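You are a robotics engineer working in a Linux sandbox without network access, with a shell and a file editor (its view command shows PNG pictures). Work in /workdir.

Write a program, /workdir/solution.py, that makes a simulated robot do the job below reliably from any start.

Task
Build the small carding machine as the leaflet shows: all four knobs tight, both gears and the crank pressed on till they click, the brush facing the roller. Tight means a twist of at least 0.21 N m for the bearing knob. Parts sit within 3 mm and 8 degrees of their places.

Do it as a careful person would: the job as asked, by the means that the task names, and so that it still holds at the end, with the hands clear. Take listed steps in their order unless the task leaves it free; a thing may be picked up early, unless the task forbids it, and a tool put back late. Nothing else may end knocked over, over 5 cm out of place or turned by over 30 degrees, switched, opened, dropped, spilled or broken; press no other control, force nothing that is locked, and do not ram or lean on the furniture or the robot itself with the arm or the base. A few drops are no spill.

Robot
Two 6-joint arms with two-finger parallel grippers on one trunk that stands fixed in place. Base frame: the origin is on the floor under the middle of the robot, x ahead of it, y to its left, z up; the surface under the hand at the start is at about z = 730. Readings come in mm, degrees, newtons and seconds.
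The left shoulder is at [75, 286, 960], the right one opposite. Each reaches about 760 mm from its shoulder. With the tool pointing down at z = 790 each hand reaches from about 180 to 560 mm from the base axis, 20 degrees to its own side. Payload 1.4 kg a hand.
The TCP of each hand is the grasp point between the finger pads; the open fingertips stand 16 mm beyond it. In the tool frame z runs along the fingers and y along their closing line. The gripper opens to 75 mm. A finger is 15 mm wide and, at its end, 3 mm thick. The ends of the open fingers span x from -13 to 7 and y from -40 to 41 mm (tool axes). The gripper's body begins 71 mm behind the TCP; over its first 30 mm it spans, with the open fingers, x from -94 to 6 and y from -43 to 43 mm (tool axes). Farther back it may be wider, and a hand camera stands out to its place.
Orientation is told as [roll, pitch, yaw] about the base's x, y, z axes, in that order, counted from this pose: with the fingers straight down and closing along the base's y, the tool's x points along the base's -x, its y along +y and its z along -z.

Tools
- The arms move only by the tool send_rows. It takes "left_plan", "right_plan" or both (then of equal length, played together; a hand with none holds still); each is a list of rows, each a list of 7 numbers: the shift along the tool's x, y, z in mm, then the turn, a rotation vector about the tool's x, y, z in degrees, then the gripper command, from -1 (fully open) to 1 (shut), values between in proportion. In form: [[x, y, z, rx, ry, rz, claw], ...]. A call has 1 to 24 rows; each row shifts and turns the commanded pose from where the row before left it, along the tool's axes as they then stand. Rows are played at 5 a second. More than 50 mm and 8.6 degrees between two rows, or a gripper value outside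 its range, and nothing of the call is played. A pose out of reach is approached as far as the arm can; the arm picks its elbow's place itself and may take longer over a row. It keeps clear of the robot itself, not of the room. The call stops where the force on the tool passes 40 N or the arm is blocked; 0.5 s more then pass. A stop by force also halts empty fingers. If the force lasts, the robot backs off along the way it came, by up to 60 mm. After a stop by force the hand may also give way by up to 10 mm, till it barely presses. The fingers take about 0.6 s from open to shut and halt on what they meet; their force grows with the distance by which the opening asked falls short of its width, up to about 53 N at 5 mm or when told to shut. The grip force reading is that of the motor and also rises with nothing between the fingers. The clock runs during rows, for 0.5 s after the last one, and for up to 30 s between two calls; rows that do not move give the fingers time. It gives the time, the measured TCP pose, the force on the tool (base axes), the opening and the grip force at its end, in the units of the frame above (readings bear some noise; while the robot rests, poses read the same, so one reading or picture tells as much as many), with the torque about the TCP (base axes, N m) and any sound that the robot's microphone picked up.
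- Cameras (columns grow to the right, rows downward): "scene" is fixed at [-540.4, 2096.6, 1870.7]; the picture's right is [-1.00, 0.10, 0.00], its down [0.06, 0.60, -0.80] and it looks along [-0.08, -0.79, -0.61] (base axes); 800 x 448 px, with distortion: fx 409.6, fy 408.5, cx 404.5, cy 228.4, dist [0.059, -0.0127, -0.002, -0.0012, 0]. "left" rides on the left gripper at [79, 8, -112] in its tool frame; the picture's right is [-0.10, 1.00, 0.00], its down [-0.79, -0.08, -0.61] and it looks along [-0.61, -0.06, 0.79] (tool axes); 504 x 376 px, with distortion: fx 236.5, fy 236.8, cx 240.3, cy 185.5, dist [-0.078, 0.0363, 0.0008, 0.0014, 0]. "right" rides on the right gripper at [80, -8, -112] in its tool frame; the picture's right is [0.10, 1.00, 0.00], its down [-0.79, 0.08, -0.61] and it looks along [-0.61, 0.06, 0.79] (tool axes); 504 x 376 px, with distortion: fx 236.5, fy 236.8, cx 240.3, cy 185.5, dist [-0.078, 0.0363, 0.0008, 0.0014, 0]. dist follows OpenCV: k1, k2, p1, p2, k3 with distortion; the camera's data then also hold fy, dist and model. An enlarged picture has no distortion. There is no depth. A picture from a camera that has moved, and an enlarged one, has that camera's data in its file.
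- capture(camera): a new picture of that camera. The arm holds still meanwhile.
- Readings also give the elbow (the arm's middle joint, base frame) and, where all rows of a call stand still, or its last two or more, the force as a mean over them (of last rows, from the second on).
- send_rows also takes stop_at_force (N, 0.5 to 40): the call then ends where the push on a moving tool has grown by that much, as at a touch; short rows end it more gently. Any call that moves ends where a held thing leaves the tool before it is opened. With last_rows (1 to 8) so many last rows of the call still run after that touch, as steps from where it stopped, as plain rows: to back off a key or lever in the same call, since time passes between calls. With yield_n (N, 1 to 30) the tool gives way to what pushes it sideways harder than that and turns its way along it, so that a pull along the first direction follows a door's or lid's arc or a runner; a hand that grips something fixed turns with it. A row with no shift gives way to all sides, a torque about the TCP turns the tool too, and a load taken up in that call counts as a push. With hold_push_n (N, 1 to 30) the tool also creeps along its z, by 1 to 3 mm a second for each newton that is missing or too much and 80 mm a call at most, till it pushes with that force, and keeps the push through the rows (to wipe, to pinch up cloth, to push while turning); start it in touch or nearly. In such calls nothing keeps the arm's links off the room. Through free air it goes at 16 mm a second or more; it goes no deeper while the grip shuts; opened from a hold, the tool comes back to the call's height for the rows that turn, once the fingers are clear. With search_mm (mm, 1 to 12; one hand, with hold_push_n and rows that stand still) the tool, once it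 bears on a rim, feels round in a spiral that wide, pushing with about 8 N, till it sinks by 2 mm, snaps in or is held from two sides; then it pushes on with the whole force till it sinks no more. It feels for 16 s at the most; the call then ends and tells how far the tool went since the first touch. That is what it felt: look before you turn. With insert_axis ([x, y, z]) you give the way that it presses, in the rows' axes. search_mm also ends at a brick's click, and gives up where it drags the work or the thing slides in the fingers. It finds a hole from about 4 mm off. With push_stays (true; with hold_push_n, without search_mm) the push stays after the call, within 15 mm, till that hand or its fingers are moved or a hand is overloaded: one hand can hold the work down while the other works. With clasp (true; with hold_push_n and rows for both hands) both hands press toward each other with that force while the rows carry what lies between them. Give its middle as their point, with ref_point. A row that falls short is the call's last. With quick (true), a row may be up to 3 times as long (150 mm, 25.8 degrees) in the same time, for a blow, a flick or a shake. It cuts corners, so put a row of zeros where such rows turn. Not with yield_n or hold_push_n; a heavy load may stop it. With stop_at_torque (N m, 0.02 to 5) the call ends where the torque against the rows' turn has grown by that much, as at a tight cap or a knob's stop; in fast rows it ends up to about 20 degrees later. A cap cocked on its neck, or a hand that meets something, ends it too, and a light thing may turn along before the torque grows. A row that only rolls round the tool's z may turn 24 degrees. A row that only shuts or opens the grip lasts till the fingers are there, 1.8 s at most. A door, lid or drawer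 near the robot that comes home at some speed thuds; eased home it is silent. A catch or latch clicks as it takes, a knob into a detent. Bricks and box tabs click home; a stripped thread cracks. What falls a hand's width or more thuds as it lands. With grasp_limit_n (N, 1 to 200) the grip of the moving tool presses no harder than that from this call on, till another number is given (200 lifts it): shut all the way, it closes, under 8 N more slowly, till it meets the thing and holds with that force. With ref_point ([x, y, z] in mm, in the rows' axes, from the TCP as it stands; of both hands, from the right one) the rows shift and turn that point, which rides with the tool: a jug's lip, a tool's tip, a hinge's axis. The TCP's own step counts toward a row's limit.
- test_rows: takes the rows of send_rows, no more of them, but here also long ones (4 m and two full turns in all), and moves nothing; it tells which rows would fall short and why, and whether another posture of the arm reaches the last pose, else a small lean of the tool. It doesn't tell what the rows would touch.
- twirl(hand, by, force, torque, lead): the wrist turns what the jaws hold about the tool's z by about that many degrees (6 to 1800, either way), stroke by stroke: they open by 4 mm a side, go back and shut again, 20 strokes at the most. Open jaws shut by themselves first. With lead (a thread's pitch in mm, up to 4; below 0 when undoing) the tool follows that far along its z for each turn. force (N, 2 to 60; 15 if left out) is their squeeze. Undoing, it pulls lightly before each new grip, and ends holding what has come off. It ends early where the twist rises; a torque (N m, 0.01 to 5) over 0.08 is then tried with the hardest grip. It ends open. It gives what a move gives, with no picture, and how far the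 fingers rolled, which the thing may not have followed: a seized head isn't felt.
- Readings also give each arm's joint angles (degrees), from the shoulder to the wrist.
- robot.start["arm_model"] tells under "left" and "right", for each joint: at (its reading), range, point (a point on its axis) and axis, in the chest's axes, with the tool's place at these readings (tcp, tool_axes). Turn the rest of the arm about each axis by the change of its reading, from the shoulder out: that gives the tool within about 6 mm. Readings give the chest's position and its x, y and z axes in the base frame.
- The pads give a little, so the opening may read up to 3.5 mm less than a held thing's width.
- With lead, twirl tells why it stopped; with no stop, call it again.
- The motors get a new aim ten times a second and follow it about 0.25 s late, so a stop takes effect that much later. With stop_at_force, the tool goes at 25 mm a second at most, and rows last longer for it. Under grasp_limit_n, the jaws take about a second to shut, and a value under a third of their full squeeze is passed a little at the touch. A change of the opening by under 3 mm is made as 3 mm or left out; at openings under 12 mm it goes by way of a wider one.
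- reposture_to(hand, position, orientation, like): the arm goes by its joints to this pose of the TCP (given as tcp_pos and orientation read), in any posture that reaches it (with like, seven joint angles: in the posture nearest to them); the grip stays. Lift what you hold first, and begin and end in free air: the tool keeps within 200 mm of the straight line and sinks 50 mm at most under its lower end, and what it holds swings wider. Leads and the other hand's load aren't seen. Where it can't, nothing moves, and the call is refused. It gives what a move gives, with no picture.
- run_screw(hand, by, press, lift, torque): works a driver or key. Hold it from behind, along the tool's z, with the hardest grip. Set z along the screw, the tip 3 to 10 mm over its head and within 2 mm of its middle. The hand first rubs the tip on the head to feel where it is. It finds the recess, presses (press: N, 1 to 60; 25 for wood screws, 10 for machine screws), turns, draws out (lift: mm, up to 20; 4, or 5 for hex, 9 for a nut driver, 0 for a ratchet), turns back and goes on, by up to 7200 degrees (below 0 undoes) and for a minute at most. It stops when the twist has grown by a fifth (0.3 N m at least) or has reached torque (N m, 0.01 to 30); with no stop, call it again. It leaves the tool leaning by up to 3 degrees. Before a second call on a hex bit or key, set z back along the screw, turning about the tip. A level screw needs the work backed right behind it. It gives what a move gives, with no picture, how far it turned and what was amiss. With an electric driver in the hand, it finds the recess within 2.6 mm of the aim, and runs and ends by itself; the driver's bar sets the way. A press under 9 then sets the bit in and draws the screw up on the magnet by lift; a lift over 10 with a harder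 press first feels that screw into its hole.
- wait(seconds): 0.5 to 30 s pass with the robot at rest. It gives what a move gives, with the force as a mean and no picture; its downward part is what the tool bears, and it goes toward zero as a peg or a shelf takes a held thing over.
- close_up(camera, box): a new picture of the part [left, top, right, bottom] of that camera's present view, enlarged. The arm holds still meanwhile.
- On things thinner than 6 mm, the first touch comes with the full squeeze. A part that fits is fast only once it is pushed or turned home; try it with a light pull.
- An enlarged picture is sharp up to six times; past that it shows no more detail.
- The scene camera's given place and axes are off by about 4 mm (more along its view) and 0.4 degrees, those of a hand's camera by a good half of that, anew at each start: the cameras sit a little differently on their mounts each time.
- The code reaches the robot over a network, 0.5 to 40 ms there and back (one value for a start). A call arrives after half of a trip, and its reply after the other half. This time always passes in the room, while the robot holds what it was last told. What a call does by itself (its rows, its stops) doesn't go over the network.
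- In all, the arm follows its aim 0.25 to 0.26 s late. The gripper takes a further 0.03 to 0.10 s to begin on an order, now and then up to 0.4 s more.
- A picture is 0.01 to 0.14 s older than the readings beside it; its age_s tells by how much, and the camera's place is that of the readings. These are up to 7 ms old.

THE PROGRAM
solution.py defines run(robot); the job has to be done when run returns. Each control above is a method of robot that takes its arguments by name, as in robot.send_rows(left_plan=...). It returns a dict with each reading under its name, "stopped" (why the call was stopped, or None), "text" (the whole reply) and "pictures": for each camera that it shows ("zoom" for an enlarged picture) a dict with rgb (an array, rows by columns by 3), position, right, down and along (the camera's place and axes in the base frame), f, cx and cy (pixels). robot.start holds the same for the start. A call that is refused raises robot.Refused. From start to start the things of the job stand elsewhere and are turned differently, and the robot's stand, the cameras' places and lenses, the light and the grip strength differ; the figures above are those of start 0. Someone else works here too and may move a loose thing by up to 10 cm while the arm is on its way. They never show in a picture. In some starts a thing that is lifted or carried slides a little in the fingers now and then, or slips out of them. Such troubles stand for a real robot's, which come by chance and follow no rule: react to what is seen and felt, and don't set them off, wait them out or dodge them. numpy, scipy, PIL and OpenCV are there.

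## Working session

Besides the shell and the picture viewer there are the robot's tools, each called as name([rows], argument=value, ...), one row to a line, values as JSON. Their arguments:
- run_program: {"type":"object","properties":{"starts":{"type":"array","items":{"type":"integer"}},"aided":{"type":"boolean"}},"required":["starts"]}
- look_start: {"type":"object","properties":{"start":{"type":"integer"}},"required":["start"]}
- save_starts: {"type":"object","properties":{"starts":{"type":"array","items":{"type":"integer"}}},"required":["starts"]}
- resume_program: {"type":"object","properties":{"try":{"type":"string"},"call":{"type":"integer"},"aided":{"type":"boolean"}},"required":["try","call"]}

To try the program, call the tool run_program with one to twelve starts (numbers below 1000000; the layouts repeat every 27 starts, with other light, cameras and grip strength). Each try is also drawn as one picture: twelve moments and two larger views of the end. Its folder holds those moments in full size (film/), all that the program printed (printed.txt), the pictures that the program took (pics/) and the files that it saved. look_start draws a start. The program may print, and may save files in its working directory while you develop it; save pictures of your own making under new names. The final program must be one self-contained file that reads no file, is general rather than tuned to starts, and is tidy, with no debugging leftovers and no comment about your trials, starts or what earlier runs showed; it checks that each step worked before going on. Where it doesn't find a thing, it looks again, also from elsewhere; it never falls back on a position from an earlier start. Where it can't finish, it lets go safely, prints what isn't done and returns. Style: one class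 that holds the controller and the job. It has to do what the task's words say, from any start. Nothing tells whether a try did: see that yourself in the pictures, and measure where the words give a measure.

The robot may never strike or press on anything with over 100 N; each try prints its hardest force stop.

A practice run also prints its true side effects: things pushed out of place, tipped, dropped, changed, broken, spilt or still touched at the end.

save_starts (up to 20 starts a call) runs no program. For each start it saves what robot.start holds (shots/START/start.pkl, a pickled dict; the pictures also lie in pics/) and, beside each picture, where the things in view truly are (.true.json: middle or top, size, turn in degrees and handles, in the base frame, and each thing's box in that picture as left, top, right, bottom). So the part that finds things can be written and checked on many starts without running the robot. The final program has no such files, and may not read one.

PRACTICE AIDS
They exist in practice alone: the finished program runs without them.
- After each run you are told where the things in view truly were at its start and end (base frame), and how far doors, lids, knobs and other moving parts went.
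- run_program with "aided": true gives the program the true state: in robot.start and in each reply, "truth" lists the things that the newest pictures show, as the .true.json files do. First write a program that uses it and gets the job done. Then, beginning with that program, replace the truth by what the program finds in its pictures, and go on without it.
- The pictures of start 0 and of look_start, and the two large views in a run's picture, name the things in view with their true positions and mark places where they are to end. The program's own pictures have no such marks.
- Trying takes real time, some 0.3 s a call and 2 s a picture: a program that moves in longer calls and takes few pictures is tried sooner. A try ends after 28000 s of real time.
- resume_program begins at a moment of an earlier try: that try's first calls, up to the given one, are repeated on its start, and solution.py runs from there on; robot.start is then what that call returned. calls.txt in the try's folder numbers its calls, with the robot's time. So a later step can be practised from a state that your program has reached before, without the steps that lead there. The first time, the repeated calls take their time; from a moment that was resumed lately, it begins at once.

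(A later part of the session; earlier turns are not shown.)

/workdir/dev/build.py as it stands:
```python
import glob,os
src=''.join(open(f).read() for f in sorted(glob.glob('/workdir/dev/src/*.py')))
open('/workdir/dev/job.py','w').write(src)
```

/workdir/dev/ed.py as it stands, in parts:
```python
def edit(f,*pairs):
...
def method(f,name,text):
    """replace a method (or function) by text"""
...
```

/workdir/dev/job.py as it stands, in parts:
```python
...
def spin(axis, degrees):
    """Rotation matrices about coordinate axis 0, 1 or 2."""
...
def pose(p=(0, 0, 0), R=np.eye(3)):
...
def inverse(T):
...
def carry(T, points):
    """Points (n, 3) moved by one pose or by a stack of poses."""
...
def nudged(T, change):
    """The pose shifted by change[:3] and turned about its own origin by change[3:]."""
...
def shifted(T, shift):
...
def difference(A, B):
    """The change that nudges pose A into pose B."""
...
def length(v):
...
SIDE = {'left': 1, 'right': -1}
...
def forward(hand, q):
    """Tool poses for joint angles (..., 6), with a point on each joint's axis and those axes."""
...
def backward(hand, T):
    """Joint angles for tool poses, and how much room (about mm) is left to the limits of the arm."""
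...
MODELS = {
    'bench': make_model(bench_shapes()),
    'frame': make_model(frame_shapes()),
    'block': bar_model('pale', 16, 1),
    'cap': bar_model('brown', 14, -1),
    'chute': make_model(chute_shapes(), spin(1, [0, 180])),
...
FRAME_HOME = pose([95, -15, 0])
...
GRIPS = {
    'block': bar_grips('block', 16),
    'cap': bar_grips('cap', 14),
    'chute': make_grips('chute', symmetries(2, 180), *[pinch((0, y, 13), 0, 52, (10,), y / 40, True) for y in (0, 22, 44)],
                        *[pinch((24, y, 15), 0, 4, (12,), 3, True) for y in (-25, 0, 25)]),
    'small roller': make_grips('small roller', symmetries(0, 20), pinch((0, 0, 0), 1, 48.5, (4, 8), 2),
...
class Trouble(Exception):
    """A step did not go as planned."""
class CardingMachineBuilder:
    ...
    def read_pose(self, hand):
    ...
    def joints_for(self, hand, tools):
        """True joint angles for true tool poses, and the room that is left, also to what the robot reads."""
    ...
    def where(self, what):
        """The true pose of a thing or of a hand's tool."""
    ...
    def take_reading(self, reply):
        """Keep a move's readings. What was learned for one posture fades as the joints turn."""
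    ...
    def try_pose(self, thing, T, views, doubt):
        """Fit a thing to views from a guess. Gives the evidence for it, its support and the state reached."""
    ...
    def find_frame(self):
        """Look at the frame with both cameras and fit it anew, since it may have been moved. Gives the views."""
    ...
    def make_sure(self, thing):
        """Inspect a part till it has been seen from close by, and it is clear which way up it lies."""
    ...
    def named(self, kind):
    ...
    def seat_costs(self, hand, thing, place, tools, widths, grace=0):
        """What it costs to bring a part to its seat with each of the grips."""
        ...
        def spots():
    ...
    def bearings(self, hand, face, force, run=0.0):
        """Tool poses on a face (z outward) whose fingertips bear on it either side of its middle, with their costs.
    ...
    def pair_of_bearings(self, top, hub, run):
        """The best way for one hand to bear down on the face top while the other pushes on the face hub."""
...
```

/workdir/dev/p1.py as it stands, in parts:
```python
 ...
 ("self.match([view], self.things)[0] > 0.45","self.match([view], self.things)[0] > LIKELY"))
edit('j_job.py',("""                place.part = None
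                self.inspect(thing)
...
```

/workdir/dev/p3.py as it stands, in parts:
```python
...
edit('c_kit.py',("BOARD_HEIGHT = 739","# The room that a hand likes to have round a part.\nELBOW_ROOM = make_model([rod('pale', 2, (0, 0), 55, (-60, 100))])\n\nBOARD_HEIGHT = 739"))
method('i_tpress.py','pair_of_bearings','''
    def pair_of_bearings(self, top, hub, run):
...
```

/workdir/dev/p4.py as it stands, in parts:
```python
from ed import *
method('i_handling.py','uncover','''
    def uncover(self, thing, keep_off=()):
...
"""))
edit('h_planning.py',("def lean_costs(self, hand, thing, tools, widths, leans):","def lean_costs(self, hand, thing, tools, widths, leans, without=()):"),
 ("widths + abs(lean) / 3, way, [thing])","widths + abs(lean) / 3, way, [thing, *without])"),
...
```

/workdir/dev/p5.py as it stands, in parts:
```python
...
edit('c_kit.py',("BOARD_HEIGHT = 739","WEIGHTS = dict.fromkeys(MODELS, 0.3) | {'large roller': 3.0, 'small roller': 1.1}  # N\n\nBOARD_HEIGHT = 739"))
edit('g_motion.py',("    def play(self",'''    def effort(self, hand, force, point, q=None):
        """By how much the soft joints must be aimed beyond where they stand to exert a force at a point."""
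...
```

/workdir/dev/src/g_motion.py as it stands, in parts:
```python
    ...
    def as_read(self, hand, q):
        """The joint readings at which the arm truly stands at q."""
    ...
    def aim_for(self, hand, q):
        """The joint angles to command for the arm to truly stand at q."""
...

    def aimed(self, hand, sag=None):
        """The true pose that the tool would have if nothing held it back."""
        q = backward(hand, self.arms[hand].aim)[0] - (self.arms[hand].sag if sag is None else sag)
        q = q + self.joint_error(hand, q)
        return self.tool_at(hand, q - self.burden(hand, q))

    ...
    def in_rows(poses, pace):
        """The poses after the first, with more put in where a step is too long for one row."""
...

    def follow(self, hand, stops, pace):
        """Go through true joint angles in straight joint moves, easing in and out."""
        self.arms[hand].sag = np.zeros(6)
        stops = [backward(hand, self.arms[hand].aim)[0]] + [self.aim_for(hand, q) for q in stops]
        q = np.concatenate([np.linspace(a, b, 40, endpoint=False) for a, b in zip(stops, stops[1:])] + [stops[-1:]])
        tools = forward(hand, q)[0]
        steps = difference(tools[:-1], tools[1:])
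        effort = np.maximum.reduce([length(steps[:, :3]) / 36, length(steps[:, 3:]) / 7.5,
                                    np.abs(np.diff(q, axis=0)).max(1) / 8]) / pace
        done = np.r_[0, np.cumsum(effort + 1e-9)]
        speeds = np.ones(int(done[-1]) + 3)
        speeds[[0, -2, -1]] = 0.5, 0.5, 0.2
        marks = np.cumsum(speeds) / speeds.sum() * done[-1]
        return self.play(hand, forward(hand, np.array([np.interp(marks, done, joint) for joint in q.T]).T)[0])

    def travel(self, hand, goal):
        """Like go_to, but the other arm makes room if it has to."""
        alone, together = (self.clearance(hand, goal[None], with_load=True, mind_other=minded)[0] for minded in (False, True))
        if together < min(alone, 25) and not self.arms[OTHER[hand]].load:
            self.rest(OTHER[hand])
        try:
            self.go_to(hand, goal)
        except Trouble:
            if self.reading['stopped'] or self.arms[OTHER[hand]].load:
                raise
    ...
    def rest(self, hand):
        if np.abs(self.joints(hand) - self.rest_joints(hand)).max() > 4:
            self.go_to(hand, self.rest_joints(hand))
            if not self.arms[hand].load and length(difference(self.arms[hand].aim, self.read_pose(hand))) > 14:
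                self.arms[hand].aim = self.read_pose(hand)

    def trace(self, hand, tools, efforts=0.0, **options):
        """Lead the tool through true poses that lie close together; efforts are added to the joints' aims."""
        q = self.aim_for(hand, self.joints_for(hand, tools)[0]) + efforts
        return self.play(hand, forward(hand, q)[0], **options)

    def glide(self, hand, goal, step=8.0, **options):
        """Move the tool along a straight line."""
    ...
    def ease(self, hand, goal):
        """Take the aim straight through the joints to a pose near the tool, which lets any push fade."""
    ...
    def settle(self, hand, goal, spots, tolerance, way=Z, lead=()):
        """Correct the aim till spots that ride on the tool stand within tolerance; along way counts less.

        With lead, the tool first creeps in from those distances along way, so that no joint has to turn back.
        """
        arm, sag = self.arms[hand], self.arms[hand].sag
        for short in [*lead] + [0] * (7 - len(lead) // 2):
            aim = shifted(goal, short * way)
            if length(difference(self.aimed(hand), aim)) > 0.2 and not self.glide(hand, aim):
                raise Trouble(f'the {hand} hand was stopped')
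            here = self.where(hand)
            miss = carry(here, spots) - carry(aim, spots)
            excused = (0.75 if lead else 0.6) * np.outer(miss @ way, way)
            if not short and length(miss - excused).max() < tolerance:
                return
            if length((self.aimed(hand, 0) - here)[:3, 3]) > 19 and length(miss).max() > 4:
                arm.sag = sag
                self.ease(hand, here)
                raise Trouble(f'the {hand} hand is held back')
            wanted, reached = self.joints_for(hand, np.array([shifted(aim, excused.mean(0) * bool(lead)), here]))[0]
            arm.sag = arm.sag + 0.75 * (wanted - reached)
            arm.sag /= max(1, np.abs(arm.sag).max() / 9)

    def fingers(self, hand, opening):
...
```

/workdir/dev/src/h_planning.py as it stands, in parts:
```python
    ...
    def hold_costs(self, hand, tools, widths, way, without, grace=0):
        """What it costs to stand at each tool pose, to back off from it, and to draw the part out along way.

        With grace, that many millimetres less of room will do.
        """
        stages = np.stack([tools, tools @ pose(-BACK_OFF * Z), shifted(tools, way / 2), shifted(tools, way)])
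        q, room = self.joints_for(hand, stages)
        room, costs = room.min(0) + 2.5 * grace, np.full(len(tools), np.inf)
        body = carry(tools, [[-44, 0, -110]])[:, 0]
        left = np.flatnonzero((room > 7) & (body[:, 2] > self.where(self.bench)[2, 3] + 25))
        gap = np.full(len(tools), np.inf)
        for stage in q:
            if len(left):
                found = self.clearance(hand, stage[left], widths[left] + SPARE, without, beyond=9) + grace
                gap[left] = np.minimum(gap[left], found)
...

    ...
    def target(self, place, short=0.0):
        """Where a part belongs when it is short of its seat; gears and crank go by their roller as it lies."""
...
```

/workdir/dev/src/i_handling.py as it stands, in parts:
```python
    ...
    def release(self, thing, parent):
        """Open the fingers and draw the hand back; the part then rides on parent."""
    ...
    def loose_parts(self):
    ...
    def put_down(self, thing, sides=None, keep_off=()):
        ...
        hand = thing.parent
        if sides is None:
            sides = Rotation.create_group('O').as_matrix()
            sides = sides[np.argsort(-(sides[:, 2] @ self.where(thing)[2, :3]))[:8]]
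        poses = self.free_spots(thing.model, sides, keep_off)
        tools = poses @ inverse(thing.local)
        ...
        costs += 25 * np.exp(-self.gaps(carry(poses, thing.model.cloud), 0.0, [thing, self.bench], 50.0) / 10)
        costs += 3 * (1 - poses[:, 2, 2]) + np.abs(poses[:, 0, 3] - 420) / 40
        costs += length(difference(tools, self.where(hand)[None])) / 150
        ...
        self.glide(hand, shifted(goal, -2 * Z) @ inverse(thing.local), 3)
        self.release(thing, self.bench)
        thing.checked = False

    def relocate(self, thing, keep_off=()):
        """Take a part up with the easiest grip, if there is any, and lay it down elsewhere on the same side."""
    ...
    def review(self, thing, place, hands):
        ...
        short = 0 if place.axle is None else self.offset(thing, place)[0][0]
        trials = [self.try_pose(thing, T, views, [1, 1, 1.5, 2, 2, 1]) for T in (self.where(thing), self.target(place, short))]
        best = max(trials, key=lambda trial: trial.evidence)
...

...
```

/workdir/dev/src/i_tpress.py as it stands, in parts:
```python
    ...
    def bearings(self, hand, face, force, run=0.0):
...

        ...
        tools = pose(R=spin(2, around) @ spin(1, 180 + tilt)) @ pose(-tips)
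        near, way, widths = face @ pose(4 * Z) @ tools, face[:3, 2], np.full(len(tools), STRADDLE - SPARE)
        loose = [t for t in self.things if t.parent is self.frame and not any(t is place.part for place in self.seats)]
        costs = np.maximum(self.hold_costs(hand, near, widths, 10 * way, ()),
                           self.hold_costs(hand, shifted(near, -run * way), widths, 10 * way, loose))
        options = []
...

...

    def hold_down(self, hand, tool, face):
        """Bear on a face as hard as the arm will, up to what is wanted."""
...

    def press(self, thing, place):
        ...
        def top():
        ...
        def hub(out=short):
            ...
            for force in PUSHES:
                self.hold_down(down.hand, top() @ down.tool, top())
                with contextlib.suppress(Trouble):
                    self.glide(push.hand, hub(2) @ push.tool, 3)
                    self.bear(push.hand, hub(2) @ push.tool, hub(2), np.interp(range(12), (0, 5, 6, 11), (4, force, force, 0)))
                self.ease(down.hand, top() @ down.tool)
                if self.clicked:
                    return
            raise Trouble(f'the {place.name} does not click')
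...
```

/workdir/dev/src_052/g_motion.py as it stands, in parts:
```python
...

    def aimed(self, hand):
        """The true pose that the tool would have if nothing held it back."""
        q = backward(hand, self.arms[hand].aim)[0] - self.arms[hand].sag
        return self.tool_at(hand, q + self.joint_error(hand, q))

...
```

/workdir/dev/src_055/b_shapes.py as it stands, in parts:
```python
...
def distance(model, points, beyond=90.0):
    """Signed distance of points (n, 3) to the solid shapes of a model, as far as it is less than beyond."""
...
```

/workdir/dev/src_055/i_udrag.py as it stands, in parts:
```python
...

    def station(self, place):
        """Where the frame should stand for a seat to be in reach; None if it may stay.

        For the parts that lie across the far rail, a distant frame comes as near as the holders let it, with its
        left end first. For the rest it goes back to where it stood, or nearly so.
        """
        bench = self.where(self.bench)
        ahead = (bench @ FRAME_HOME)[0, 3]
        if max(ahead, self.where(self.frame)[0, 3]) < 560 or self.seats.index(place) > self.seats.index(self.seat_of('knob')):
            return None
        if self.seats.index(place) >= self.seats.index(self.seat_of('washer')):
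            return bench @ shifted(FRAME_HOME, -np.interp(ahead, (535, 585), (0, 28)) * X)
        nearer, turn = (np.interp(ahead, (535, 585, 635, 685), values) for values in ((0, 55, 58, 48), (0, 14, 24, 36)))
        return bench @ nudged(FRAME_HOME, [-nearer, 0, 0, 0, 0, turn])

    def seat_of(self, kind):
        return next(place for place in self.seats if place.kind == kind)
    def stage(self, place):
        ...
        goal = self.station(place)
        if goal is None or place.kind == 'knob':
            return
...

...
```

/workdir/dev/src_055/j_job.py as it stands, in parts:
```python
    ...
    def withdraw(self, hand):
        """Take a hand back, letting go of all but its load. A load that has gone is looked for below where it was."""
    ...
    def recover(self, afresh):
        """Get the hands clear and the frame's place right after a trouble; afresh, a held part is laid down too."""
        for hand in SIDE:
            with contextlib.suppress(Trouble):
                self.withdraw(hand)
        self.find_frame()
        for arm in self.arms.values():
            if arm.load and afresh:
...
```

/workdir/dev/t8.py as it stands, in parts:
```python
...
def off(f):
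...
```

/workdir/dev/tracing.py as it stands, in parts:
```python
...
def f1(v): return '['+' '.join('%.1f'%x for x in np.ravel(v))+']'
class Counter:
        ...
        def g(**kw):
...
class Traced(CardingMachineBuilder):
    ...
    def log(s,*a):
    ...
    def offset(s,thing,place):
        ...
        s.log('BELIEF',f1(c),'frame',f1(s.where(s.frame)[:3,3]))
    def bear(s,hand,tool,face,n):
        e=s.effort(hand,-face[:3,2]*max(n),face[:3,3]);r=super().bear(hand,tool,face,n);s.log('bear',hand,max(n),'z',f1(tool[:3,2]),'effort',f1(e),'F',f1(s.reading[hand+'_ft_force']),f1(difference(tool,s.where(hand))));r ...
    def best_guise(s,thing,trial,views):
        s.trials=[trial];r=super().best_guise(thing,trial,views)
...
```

View /workdir/pics/sheet.png

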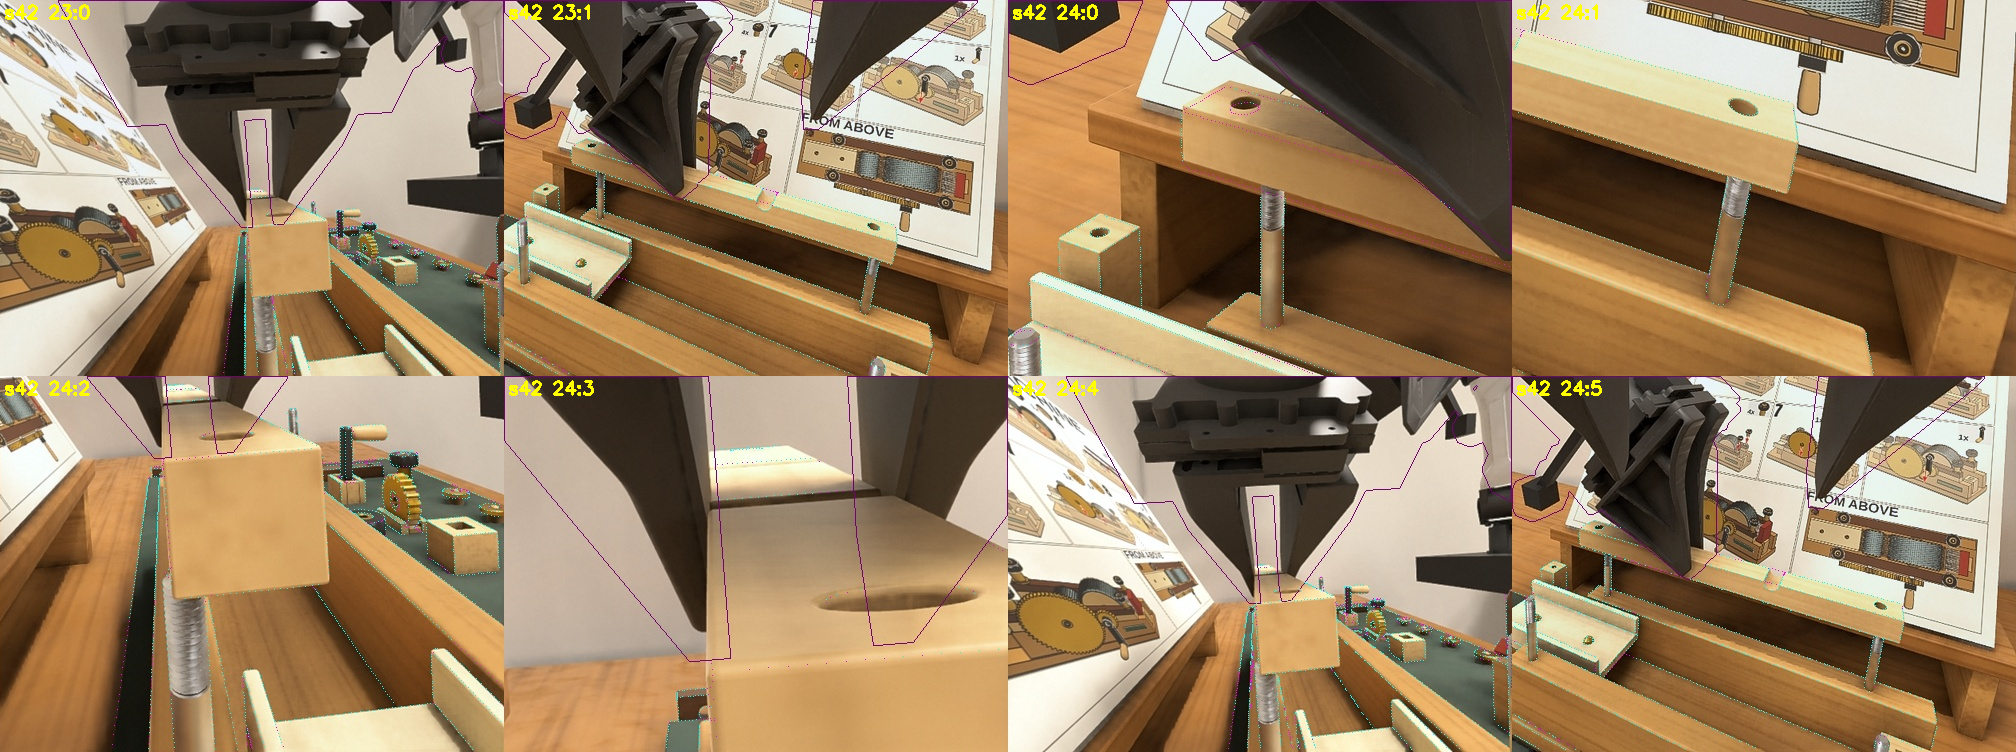

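```bash
cd /workdir; cp -r dev/src dev/src_056; cd dev; export PYTHONPATH=/workdir/dev:$PYTHONPATH; cat > /tmp/e3.py <<'EOF'
from ed import *
method('g_motion.py','play','''
    def send(self, runs, **options):
        """Command a run of poses for each hand in runs, all in one call. Gives why it was stopped, if it was."""
        for hand, aims in runs.items():
            steps = inverse(np.concatenate([[self.arms[hand].aim], aims[:-1]])) @ aims
            turns = Rotation.from_matrix(steps[:, :3, :3]).as_rotvec(degrees=True)
            rows = np.c_[steps[:, :3, 3], turns, np.full(len(steps), self.arms[hand].claw)]
            options[hand + '_plan'] = rows.round(4).tolist()
        try:
            self.take_reading(self.robot.send_rows(**options))
        except self.robot.Refused as refusal:
            raise Trouble(f'a move was refused: {refusal}') from refusal
        for hand, aims in runs.items():
            self.arms[hand].aim = self.read_pose(hand) if self.reading['stopped'] else aims[-1]
        return self.reading['stopped']

    def play(self, hand, aims, opening=None, again=True, **options):
        """Set the fingers, then command a run of poses. Gives False where a twist or the arm's reach ended it."""
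        arm, asked = self.arms[hand], aims
        if opening is not None:
            arm.claw, aims = float(np.clip(1 - 2 * opening / FULL_OPENING, -1, 1)), [arm.aim, *aims]
        aims = self.in_rows([arm.aim, *aims], 3 if options.get('quick') else 1)
        for first in range(0, len(aims), 24):
            chunk = np.concatenate([[arm.aim], aims[first:first + 24]])
            stopped = self.send({hand: chunk[1:]}, **options)
            if stopped:
                if again and not first and re.search('row 1 .*blocked', stopped):
                    return self.play(hand, asked, opening, False, **options)
                if 'torque grew' not in stopped:
                    raise Trouble(stopped.split(';')[0])
                return False
            short = re.search(r'out of reach.*?row (\\d+).*?short by ([\\d.]+) mm and ([\\d.]+) deg', self.reading['text'])
            if short:
                row = int(short[1])
                back = difference(chunk[row], chunk[row - 1])
                sizes = length(back.reshape(2, 3))
                share = sizes @ [float(short[2]), float(short[3])] / max(sizes @ sizes, 1e-9)
                arm.aim = nudged(chunk[row], min(share, 1) * back)
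                return False
        return True
''')
method('g_motion.py','follow','''
    def follow(self, hand, stops, pace):
        """Go through true joint angles in straight joint moves, easing in and out.

        A stop leaves the robot's own aim only roughly known, so it is set right by where the arm comes to rest.
        """
        arm, expected = self.arms[hand], forward(hand, self.as_read(hand, stops[-1]))[0]
        arm.sag = np.zeros(6)
        stops = [backward(hand, arm.aim)[0]] + [self.aim_for(hand, q) for q in stops]
        q = np.concatenate([np.linspace(a, b, 40, endpoint=False) for a, b in zip(stops, stops[1:])] + [stops[-1:]])
        tools = forward(hand, q)[0]
        steps = difference(tools[:-1], tools[1:])
        effort = np.maximum.reduce([length(steps[:, :3]) / 36, length(steps[:, 3:]) / 7.5,
                                    np.abs(np.diff(q, axis=0)).max(1) / 8]) / pace
        done = np.r_[0, np.cumsum(effort + 1e-9)]
        speeds = np.ones(int(done[-1]) + 3)
        speeds[[0, -2, -1]] = 0.5, 0.5, 0.2
        marks = np.cumsum(speeds) / speeds.sum() * done[-1]
        if not self.play(hand, forward(hand, np.array([np.interp(marks, done, joint) for joint in q.T]).T)[0]):
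            return False
        miss = difference(expected, self.read_pose(hand))
        arm.aim = nudged(arm.aim, np.interp(length(miss * [1, 1, 1, 4, 4, 4]), (6, 14), (0.12, 0.9)) * miss)
        return True
''')
edit('g_motion.py',
("""            if not self.arms[hand].load and length(difference(self.arms[hand].aim, self.read_pose(hand))) > 14:
                self.arms[hand].aim = self.read_pose(hand)
""",""),
("""        q = self.aim_for(hand, self.joints_for(hand, tools)[0]) + efforts
""","""        q = self.aim_for(hand, self.joints_for(hand, tools)[0]) + efforts
        if q[-1, 2] < 20:
            raise Trouble(f'the {hand} arm would be stretched too far')
"""),
("""            if length((self.aimed(hand, 0) - here)[:3, 3]) > 19 and length(miss).max() > 4:
                arm.sag = sag
                self.ease(hand, here)
                raise Trouble(f'the {hand} hand is held back')
            wanted, reached = self.joints_for(hand, np.array([shifted(aim, excused.mean(0) * bool(lead)), here]))[0]
            arm.sag = arm.sag + 0.75 * (wanted - reached)
            arm.sag /= max(1, np.abs(arm.sag).max() / 9)
""","""            if excess > 1 and length(miss).max() > 4:
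                arm.sag = sag
                self.ease(hand, here)
                raise Trouble(f'the {hand} hand is held back')
            wanted, reached = self.joints_for(hand, np.array([shifted(aim, excused.mean(0) * bool(lead)), here]))[0]
            arm.sag = arm.sag + 0.75 * (wanted - reached)
            pull = difference(*forward(hand, [reached, reached + arm.sag])[0])
            excess = max(1, np.abs(arm.sag).max() / 7, length(pull * [1, 1, 1, 3, 3, 3]) / 17)
            arm.sag /= excess
"""),
("        arm, sag = self.arms[hand], self.arms[hand].sag\n","        arm, sag, excess = self.arms[hand], self.arms[hand].sag, 1\n"),
("""    def aimed(self, hand, sag=None):""","""    def aimed(self, hand):"""),
("""backward(hand, self.arms[hand].aim)[0] - (self.arms[hand].sag if sag is None else sag)""","""backward(hand, self.arms[hand].aim)[0] - self.arms[hand].sag"""),
)
edit('h_planning.py',("room.min(0) + 2.5 * grace","room.min(0) + grace"),("(room > 7)","(room > 9)"))
method('i_tpress.py','bear','''
    def bear(self, bearing, face, newtons):
        """The poses to command for a hand to push on a face, with one force for each row."""
        q = self.joints_for(bearing.hand, face @ bearing.tool)[0]
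        efforts = np.outer(newtons, self.effort(bearing.hand, -face[:3, 2], face[:3, 3]))
        return forward(bearing.hand, self.aim_for(bearing.hand, q) + efforts)[0]
''')
method('i_tpress.py','hold_down','')
edit('i_tpress.py',
("""                self.hold_down(down.hand, top() @ down.tool, top())
                with contextlib.suppress(Trouble):
                    self.glide(push.hand, hub(2) @ push.tool, 3)
                    self.bear(push.hand, hub(2) @ push.tool, hub(2), np.interp(range(12), (0, 5, 6, 11), (4, force, force, 0)))
                self.ease(down.hand, top() @ down.tool)
""","""                self.glide(push.hand, hub(2) @ push.tool, 3)
                holding = np.interp(range(24), (-1, 5, 17, 23), (0, HOLD_DOWN, HOLD_DOWN, 0))
                pushing = np.interp(range(24), (4, 11, 12, 19), (0, force, force, 0))
                self.send({down.hand: self.bear(down, top(), holding), push.hand: self.bear(push, hub(2), pushing)})
"""),
("face @ pose(4 * Z) @ tools","face @ pose(7 * Z) @ tools"),
("self.hold_costs(hand, near, widths, 10 * way, ()),\n                           self.hold_costs(hand, shifted(near, -run * way), widths, 10 * way, loose))",
 "self.hold_costs(hand, near, widths, 7 * way, ()),\n                           self.hold_costs(hand, shifted(near, -(run + 3) * way), widths, 10 * way, loose))"),
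)
method('i_udrag.py','station','''
    def station(self, place):
        """Where the frame should stand for a seat to be in reach; None if it may stay.

        For the parts that lie across the far rail, a distant frame comes as near as the holders let it, with its
        left end first. For the rest it goes back to within three centimetres of where it stood.
        """
        bench, kinds = self.where(self.bench), [other.kind for other in self.seats]
        ahead = (bench @ FRAME_HOME)[0, 3]
        if place.kind == 'washer' and ahead > 560:
            return bench @ shifted(FRAME_HOME, -np.interp(ahead, (535, 585), (0, 28)) * X)
        if place.kind in kinds[:kinds.index('washer')] and max(ahead, self.where(self.frame)[0, 3]) > 510:
            nearer, turn = (np.interp(ahead, (550, 585, 635, 685), values) for values in ((18, 55, 58, 48), (8, 14, 24, 36)))
            return bench @ nudged(FRAME_HOME, [-nearer, 0, 0, 0, 0, turn])
        return None
''')
method('i_udrag.py','seat_of','')
edit('i_udrag.py',("if goal is None or place.kind == 'knob':","if goal is None:"))
edit('i_handling.py',
("""        trials = [self.try_pose(thing, T, views, [1, 1, 1.5, 2, 2, 1]) for T in (self.where(thing), self.target(place, short))]""",
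"""        doubt = [1, 1, 1.5, 2, 2, 1] if place.axle is None else [1, 1, 1.5, 4, 6, 2]
        trials = [self.try_pose(thing, T, views, doubt) for T in (self.where(thing), self.target(place, short))]"""),
("""        costs += 3 * (1 - poses[:, 2, 2]) +""","""        costs += 10 * ~stands(thing.model, poses[:, :3, :3]) + 3 * (1 - poses[:, 2, 2]) +"""),
("""        if sides is None:
            sides = Rotation.create_group('O').as_matrix()
            sides = sides[np.argsort(-(sides[:, 2] @ self.where(thing)[2, :3]))[:8]]
""","""        if sides is None or not stands(thing.model, sides).all():
            sides = Rotation.create_group('O').as_matrix()
            sides = sides[np.argsort(-(sides[:, 2] @ self.where(thing)[2, :3]) - 0.9 * stands(thing.model, sides))[:12]]
"""),
("""        self.release(thing, self.bench)
        thing.checked = False
""","""        self.release(thing, self.bench)
        thing.checked = False
        self.make_sure(thing)
"""),
)
edit('j_job.py',
('''        """Get the hands clear and the frame's place right after a trouble; afresh, a held part is laid down too."""
        for hand in SIDE:
            with contextlib.suppress(Trouble):
                self.withdraw(hand)
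        self.find_frame()
''','''        """After a trouble, get the hands clear and look at what was near them; afresh, a held part is laid down too."""
        tools = np.array([self.where(hand)[:3, 3] for hand in SIDE])
        near = [t for t in self.loose_parts() if distance(t.model, carry(inverse(self.where(t)), tools), 200.0).min() < 90]
        for hand in SIDE:
            with contextlib.suppress(Trouble):
                self.withdraw(hand)
        self.find_frame()
        for thing in near:
            thing.checked = False
            self.make_sure(thing)
'''))
EOF
python3 /tmp/e3.py; grep -n "aimed(\|seat_of" src/*.py; grep -n "^def " src/b_shapes.py; sed -n '/^def distance/,/^def /p' src/b_shapes.py; sed -n '/^def make_model/,/^def /p' src/b_shapes.py
```

```text
src/g_motion.py:142:    def aimed(self, hand):
src/g_motion.py:262:        start = self.aimed(hand)
src/g_motion.py:282:            if length(difference(self.aimed(hand), aim)) > 0.2 and not self.glide(hand, aim):
src/i_screwing.py:63:            reached = length(difference(tools(), self.aimed(hand)[None])).argmin()
28:def tones(rgb):
34:def mismatch(tone, stuff):
40:def box(stuff, x, y, z, fillet=0.8, sharp=1.0):
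46:def rod(stuff, axis, centre, radius, ends, fillet=0.4, sharp=1.0):
55:def mark(at):
60:def edge_samples(shape):
93:def skin_samples(shape, spacing):
107:def make_model(shapes, guises=(np.eye(3),), notches=None):
147:def cast(model, origin, rays):
161:def distance(model, points, beyond=90.0):
def distance(model, points, beyond=90.0):
    """Signed distance of points (n, 3) to the solid shapes of a model, as far as it is less than beyond."""
    nearest = np.full(len(points), beyond)
    x, y, z = np.ascontiguousarray(points.T)
    for k in np.flatnonzero(model.solid):
        middle, half = model.middle[k], model.half[k]
        near = np.flatnonzero((np.abs(z - middle[2]) < half[2] + beyond) & (np.abs(y - middle[1]) < half[1] + beyond)
                              & (np.abs(x - middle[0]) < half[0] + beyond))
        offset = points[near] - middle
        gap = np.abs(offset) - half
        if model.radius[k]:
            gap = np.stack([length(offset * model.round[k]) - model.radius[k], gap[:, model.round[k].argmin()]], 1)
        nearest[near] = np.minimum(nearest[near], length(np.maximum(gap, 0)) + np.minimum(gap.max(1), 0))
    return nearest


def make_model(shapes, guises=(np.eye(3),), notches=None):
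    """Tables of a rigid thing's shapes, edges and skin; guises are turns after which it looks much the same."""
    model = SimpleNamespace(shapes=shapes, guises=guises, notches=notches)
    low, high = np.array([s.low for s in shapes]), np.array([s.high for s in shapes])
    model.middle, model.half = (low + high) / 2, (high - low) / 2
    model.stuff = np.array([s.stuff for s in shapes])
    model.round = np.array([(np.arange(3) != s.axis) & (s.axis >= 0) for s in shapes], float)
    model.radius = (model.half * model.round).max(1)
    model.solid = model.half.min(1) > 0.2
    model.centre, model.extent = (low.min(0) + high.max(0)) / 2, (high.max(0) - low.min(0)) / 2
    edges = [(k, s, *edge) for k, s in enumerate(shapes) if s.sharp for edge in edge_samples(s)]
    columns = []
    for number, (k, shape, points, tangent, m, n, radius) in enumerate(edges):
        step = length(points[1] - points[0])
        vectors = [np.broadcast_to(v, points.shape) for v in (points, tangent, m, n)]
        numbers = (radius, step, shape.sharp, k, number, np.arange(len(points)))
        columns.append(vectors + [np.broadcast_to(v, len(points)) for v in numbers])
    names = 'point tangent first second radius step sharp shape edge place'.split()
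    model.edges = {name: np.concatenate(column) for name, column in zip(names, zip(*columns))}
    beside = distance(model, model.edges['point'] + 1.2 * model.edges['first'])
    inlaid = (model.edges['radius'] > 0) | (model.edges['sharp'] == 1) | (beside < 0.3)
    model.edges = {name: column[inlaid] for name, column in model.edges.items()}
    model.hull = np.concatenate([
        (points + radius * (m + n))[np.unique(np.linspace(0, len(points) - 1, len(points) // 10 + 2).astype(int))]
        for s, solid in zip(shapes, model.solid) if solid for points, _, m, n, radius in edge_samples(s) if m.any()])
    model.hull = model.hull[np.unique(np.rint(model.hull / 2), axis=0, return_index=True)[1]]
    coloured = [s for s, solid in zip(shapes, model.solid) if s.stuff == STUFF['board']
                or solid and s.stuff not in (STUFF['any'], STUFF['bench'])]
    spacing = np.sqrt(sum(area.sum() for s in coloured for _, _, area in skin_samples(s, 99)) / 400)
    faces = [(*face, np.full(len(face[0]), s.stuff)) for s in coloured for face in skin_samples(s, spacing)]
    point, normal, area, stuff = map(np.concatenate, zip(*faces))
    bare = distance(model, point + 0.5 * normal) > 0
    model.skin = SimpleNamespace(point=point[bare], normal=normal[bare], area=area[bare], stuff=stuff[bare])
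    dense = np.concatenate([face[0] for s, solid in zip(shapes, model.solid) if solid for face in skin_samples(s, 2.5)])
    dense = dense[distance(model, dense, 1.0) > -0.3]
    cells = np.floor(dense / max(spacing * 1.5, 4))
    model.cloud = np.r_[model.hull[::len(model.hull) // 100 + 1], dense[np.unique(cells, axis=0, return_index=True)[1]]]
    return model


def cast(model, origin, rays):
```

```bash
cd /workdir/dev; export PYTHONPATH=/workdir/dev:$PYTHONPATH; cat > /tmp/e4.py <<'EOF'
from ed import *
edit('j_job.py',("tools), 200.0).min() < 90]","tools)).min() < 80]"))
method('i_udrag.py','station','''
    def station(self, place):
        """Where the frame should stand for a seat to be in reach; None if it may stay.

        For the parts that lie across the far rail, a distant frame comes as near as the holders let it, with its
        left end first. For the rest it goes back to within three centimetres of where it stood.
        """
        bench = self.where(self.bench)
        ahead = (bench @ FRAME_HOME)[0, 3]
        if place.kind == 'washer':
            return bench @ shifted(FRAME_HOME, -np.interp(ahead, (535, 585), (0, 28)) * X) if ahead > 560 else None
        if max(ahead, self.where(self.frame)[0, 3]) < 510 or any(other.part for other in self.seats if other.kind == 'washer'):
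            return None
        nearer, turn = (np.interp(ahead, (550, 585, 635, 685), values) for values in ((18, 55, 58, 48), (8, 14, 24, 36)))
        return bench @ nudged(FRAME_HOME, [-nearer, 0, 0, 0, 0, turn])
''')
edit('b_shapes.py',("def cast(model, origin, rays):",'''def stands(model, turns):
    """For each of the turns (n, 3, 3), whether a model that is set down like that stays so."""
    points = (model.hull - model.centre) @ np.swapaxes(turns, 1, 2)
    height = -points[..., 2].min(1)
    reach = np.where(points[..., 2:] < 4 - height[:, None, None], points @ (spin(2, np.arange(0, 360, 30)) @ X).T, -np.inf)
    return reach.max(1).min(1) > 0.25 * height


def cast(model, origin, rays):'''))
s=open('tracing.py').read()
a=s.index("    def bear(s,hand,tool,face,n):");b=s.index("    def best_guise")
s=s[:a]+'''    def send(s,runs,**o):
        r=super().send(runs,**o)
        if len(runs)>1: s.log('both',r,*['%s step %s z%s'%(h,f1([length(d[:,:3]).max(),length(d[:,3:]).max()]),f1(a[0,:3,2])) for h,a in runs.items() for d in [difference(a[:-1],a[1:])]],[l for l in s.reading['text'].split('\\n') if 'reach' in l])
        return r
    def follow(s,hand,stops,pace):
        e=forward(hand,s.as_read(hand,stops[-1]))[0];r=super().follow(hand,stops,pace);m=difference(e,s.read_pose(hand))
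        if length(m*[1,1,1,4,4,4])>9: s.log('RESYNC',hand,f1(m))
        return r
'''+s[b:]
open('tracing.py','w').write(s)
EOF
python3 /tmp/e4.py; python3 build.py; cat > /tmp/a6.py <<'EOF'
from t8 import *
O=Rotation.create_group('O').as_matrix()
for k,m in MODELS.items():
    if k in('bench','frame'): continue
    print(k,sorted({tuple(np.rint(R[2]).astype(int)) for R in O[stands(m,O)]}).__repr__().replace('np.int64',''))
b=off('056_start42/cp_t5.pkl');place=b.seats[17];thing=b.named('crank')[0]
short=b.offset(thing,place)[0][0];knob=min((o for o in b.seats if o.kind=='knob'),key=lambda o:length(o.home[:3,3]-place.home[:3,3]))
top=b.where(knob.part)@pose(33*Z);hub=b.target(place,short)@pose(-place.spots[0],spin(1,-90))
b.whim*=0
print([(h,len(b.bearings(h,top,25)),len(b.bearings(h,hub,27,short))) for h in SIDE])
d,p=b.pair_of_bearings(top,hub,short);print(d.hand,d.cost,p.hand,p.cost)
for r in ('056_start29','056_start35','056_start46'):
    b=off(r+'/cp_last.pkl');b.whim*=0
    for k in (11,12,15,16,17,18,19):
        place=b.seats[k];thing=place.part or b.named(place.kind)[0];g=GRIPS[place.kind];out=[]
        for h in SIDE:
            c=b.seat_costs(h,thing,place,g.tool,g.width);out.append('%s %d %.1f'%(h,np.isfinite(c).sum(),(c+g.cost).min()))
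        print(r,place.name,*out)
EOF
python3 /tmp/a6.py
```

```text
block [((-1), (0), (0)), ((0), (0), (-1)), ((0), (0), (1)), ((1), (0), (0))]
cap [((-1), (0), (0)), ((0), (0), (-1)), ((0), (0), (1)), ((1), (0), (0))]
chute [((-1), (0), (0)), ((0), (0), (-1)), ((0), (0), (1)), ((1), (0), (0))]
small roller [((0), (-1), (0)), ((0), (0), (-1)), ((0), (0), (1)), ((0), (1), (0))]
large roller []
washer [((0), (0), (-1)), ((0), (0), (1))]
knob [((0), (0), (-1)), ((0), (0), (1))]
large gear [((-1), (0), (0)), ((1), (0), (0))]
small gear [((-1), (0), (0)), ((1), (0), (0))]
crank [((-1), (0), (0)), ((0), (-1), (0)), ((0), (1), (0))]
pick [((0), (-1), (0)), ((0), (1), (0)), ((1), (0), (0))]
brush [((-1), (0), (0)), ((0), (1), (0)), ((1), (0), (0))]
[('left', 5, 0), ('right', 30, 0)]Traceback (most recent call last):
  File "/tmp/a6.py", line 11, in <module>
    d,p=b.pair_of_bearings(top,hub,short);print(d.hand,d.cost,p.hand,p.cost)
        ~~~~~~~~~~~~~~~~~~^^^^^^^^^^^^^^^
  File "/workdir/dev/job.py", line 2311, in pair_of_bearings
    raise Trouble('there is no room for both hands to press')
job.Trouble: there is no room for both hands to press
```

```bash
cd /workdir; ls; ls dev dev/src; cat /tmp/a6.py; cat full.sh mk.sh; wc -l dev/src/*.py
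```

```text
dev
full.sh
kin0.py
mk.sh
pics
runs
shots
solution.py
start0
stitch.py
tab.py
dev:
__pycache__
ba.py
base.py
body.py
build.py
c2.py
c3.py
cams22.pkl
cams_047_start12.pkl
cams_047_start25.pkl
col.py
dbg.py
e1.py
ed.py
feas.py
feas2.py
job.py
kin.py
kinfit.py
kinfit2.py
lg.sh
m1.pkl
m1.py
m2.pkl
m2.py
m3.py
measure.py
o1
o2
p1.py
p2.py
p3.py
p4.py
p5.py
see.py
see2.py
sheet.py
src
src_047
src_048
src_052
src_054
src_055
src_056
st
t1.py
t10.py
t11.py
t12.py
t13.py
t14.py
t15.py
t16.py
t17.py
t18.py
t19.py
t2.py
t20.py
t21.py
t22.py
t23.py
t24.py
t25.py
t3.py
t4.py
t5.py
t6.py
t7.py
t8.py
t9.py
tones.pkl
tracing.py
tri.py
truth.py
x1.py

dev/src:
a_geometry.py
b_shapes.py
c_kit.py
c_kit2.py
d_state.py
e_vision.py
f_finding.py
g_motion.py
h_planning.py
i_handling.py
i_screwing.py
i_tpress.py
i_udrag.py
j_job.py
from t8 import *
O=Rotation.create_group('O').as_matrix()
for k,m in MODELS.items():
    if k in('bench','frame'): continue
    print(k,sorted({tuple(np.rint(R[2]).astype(int)) for R in O[stands(m,O)]}).__repr__().replace('np.int64',''))
b=off('056_start42/cp_t5.pkl');place=b.seats[17];thing=b.named('crank')[0]
short=b.offset(thing,place)[0][0];knob=min((o for o in b.seats if o.kind=='knob'),key=lambda o:length(o.home[:3,3]-place.home[:3,3]))
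top=b.where(knob.part)@pose(33*Z);hub=b.target(place,short)@pose(-place.spots[0],spin(1,-90))
b.whim*=0
print([(h,len(b.bearings(h,top,25)),len(b.bearings(h,hub,27,short))) for h in SIDE])
d,p=b.pair_of_bearings(top,hub,short);print(d.hand,d.cost,p.hand,p.cost)
for r in ('056_start29','056_start35','056_start46'):
    b=off(r+'/cp_last.pkl');b.whim*=0
    for k in (11,12,15,16,17,18,19):
        place=b.seats[k];thing=place.part or b.named(place.kind)[0];g=GRIPS[place.kind];out=[]
        for h in SIDE:
            c=b.seat_costs(h,thing,place,g.tool,g.width);out.append('%s %d %.1f'%(h,np.isfinite(c).sum(),(c+g.cost).min()))
        print(r,place.name,*out)
#!/bin/bash
# whole job, traced; with RUN CP it goes on from a checkpoint
python3 /workdir/dev/build.py
if [ -z "$1" ]; then CP=None; else CP="'$(ls -d /workdir/runs/$1*|tail -1)/cp_$2.pkl'"; grep "CHECKPOINT ${2//_/ }\$" $(ls -d /workdir/runs/$1*|tail -1)/log.txt|tail -1; ls -d /workdir/runs/$1*|tail -1; fi
cat > /workdir/solution.py <<EOT
import sys;sys.path.insert(0,'/workdir/dev')
from tracing import *
def run(robot):
    cp=$CP
    b=begin(robot,cp)
    if cp: b.prepare=lambda:None
    try: b.build()
    except Exception as e: b.log(''.join(traceback.format_exc().splitlines(True)[-9:]));print('CRASH',repr(e))
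    b.checkpoint('last')
EOT
#!/bin/bash
# usage: mk.sh RUN CPNAME LASTSEAT [extra code file]
python3 /workdir/dev/build.py
if [ "$1" = new ]; then CP=None; else CP="'$(ls -d /workdir/runs/$1*|tail -1)/cp_$2.pkl'"; grep "CHECKPOINT ${2//_/ }\$" $(ls -d /workdir/runs/$1*|tail -1)/log.txt; ls -d /workdir/runs/$1*|tail -1; fi
cat > /workdir/solution.py <<EOT
import sys;sys.path.insert(0,'/workdir/dev')
from tracing import *
def run(robot):
    cp=$CP
    b=begin(robot,cp)
    try:
        if not cp: b.prepare()
        for p in b.seats[:$3]:
            if p.part is None: b.mount(p)
        b.checkpoint('end')
$( [ -n "$4" ] && sed 's/^/        /' $4 )
    except Exception as e: b.log(repr(e) if isinstance(e,Trouble) else ''.join(traceback.format_exc().splitlines(True)[-7:]));b.checkpoint('last')
EOT
   204 dev/src/a_geometry.py
   184 dev/src/b_shapes.py
   145 dev/src/c_kit.py
   107 dev/src/c_kit2.py
   178 dev/src/d_state.py
   299 dev/src/e_vision.py
   260 dev/src/f_finding.py
   380 dev/src/g_motion.py
   148 dev/src/h_planning.py
   303 dev/src/i_handling.py
    66 dev/src/i_screwing.py
    78 dev/src/i_tpress.py
    90 dev/src/i_udrag.py
   142 dev/src/j_job.py
  2584 total
```

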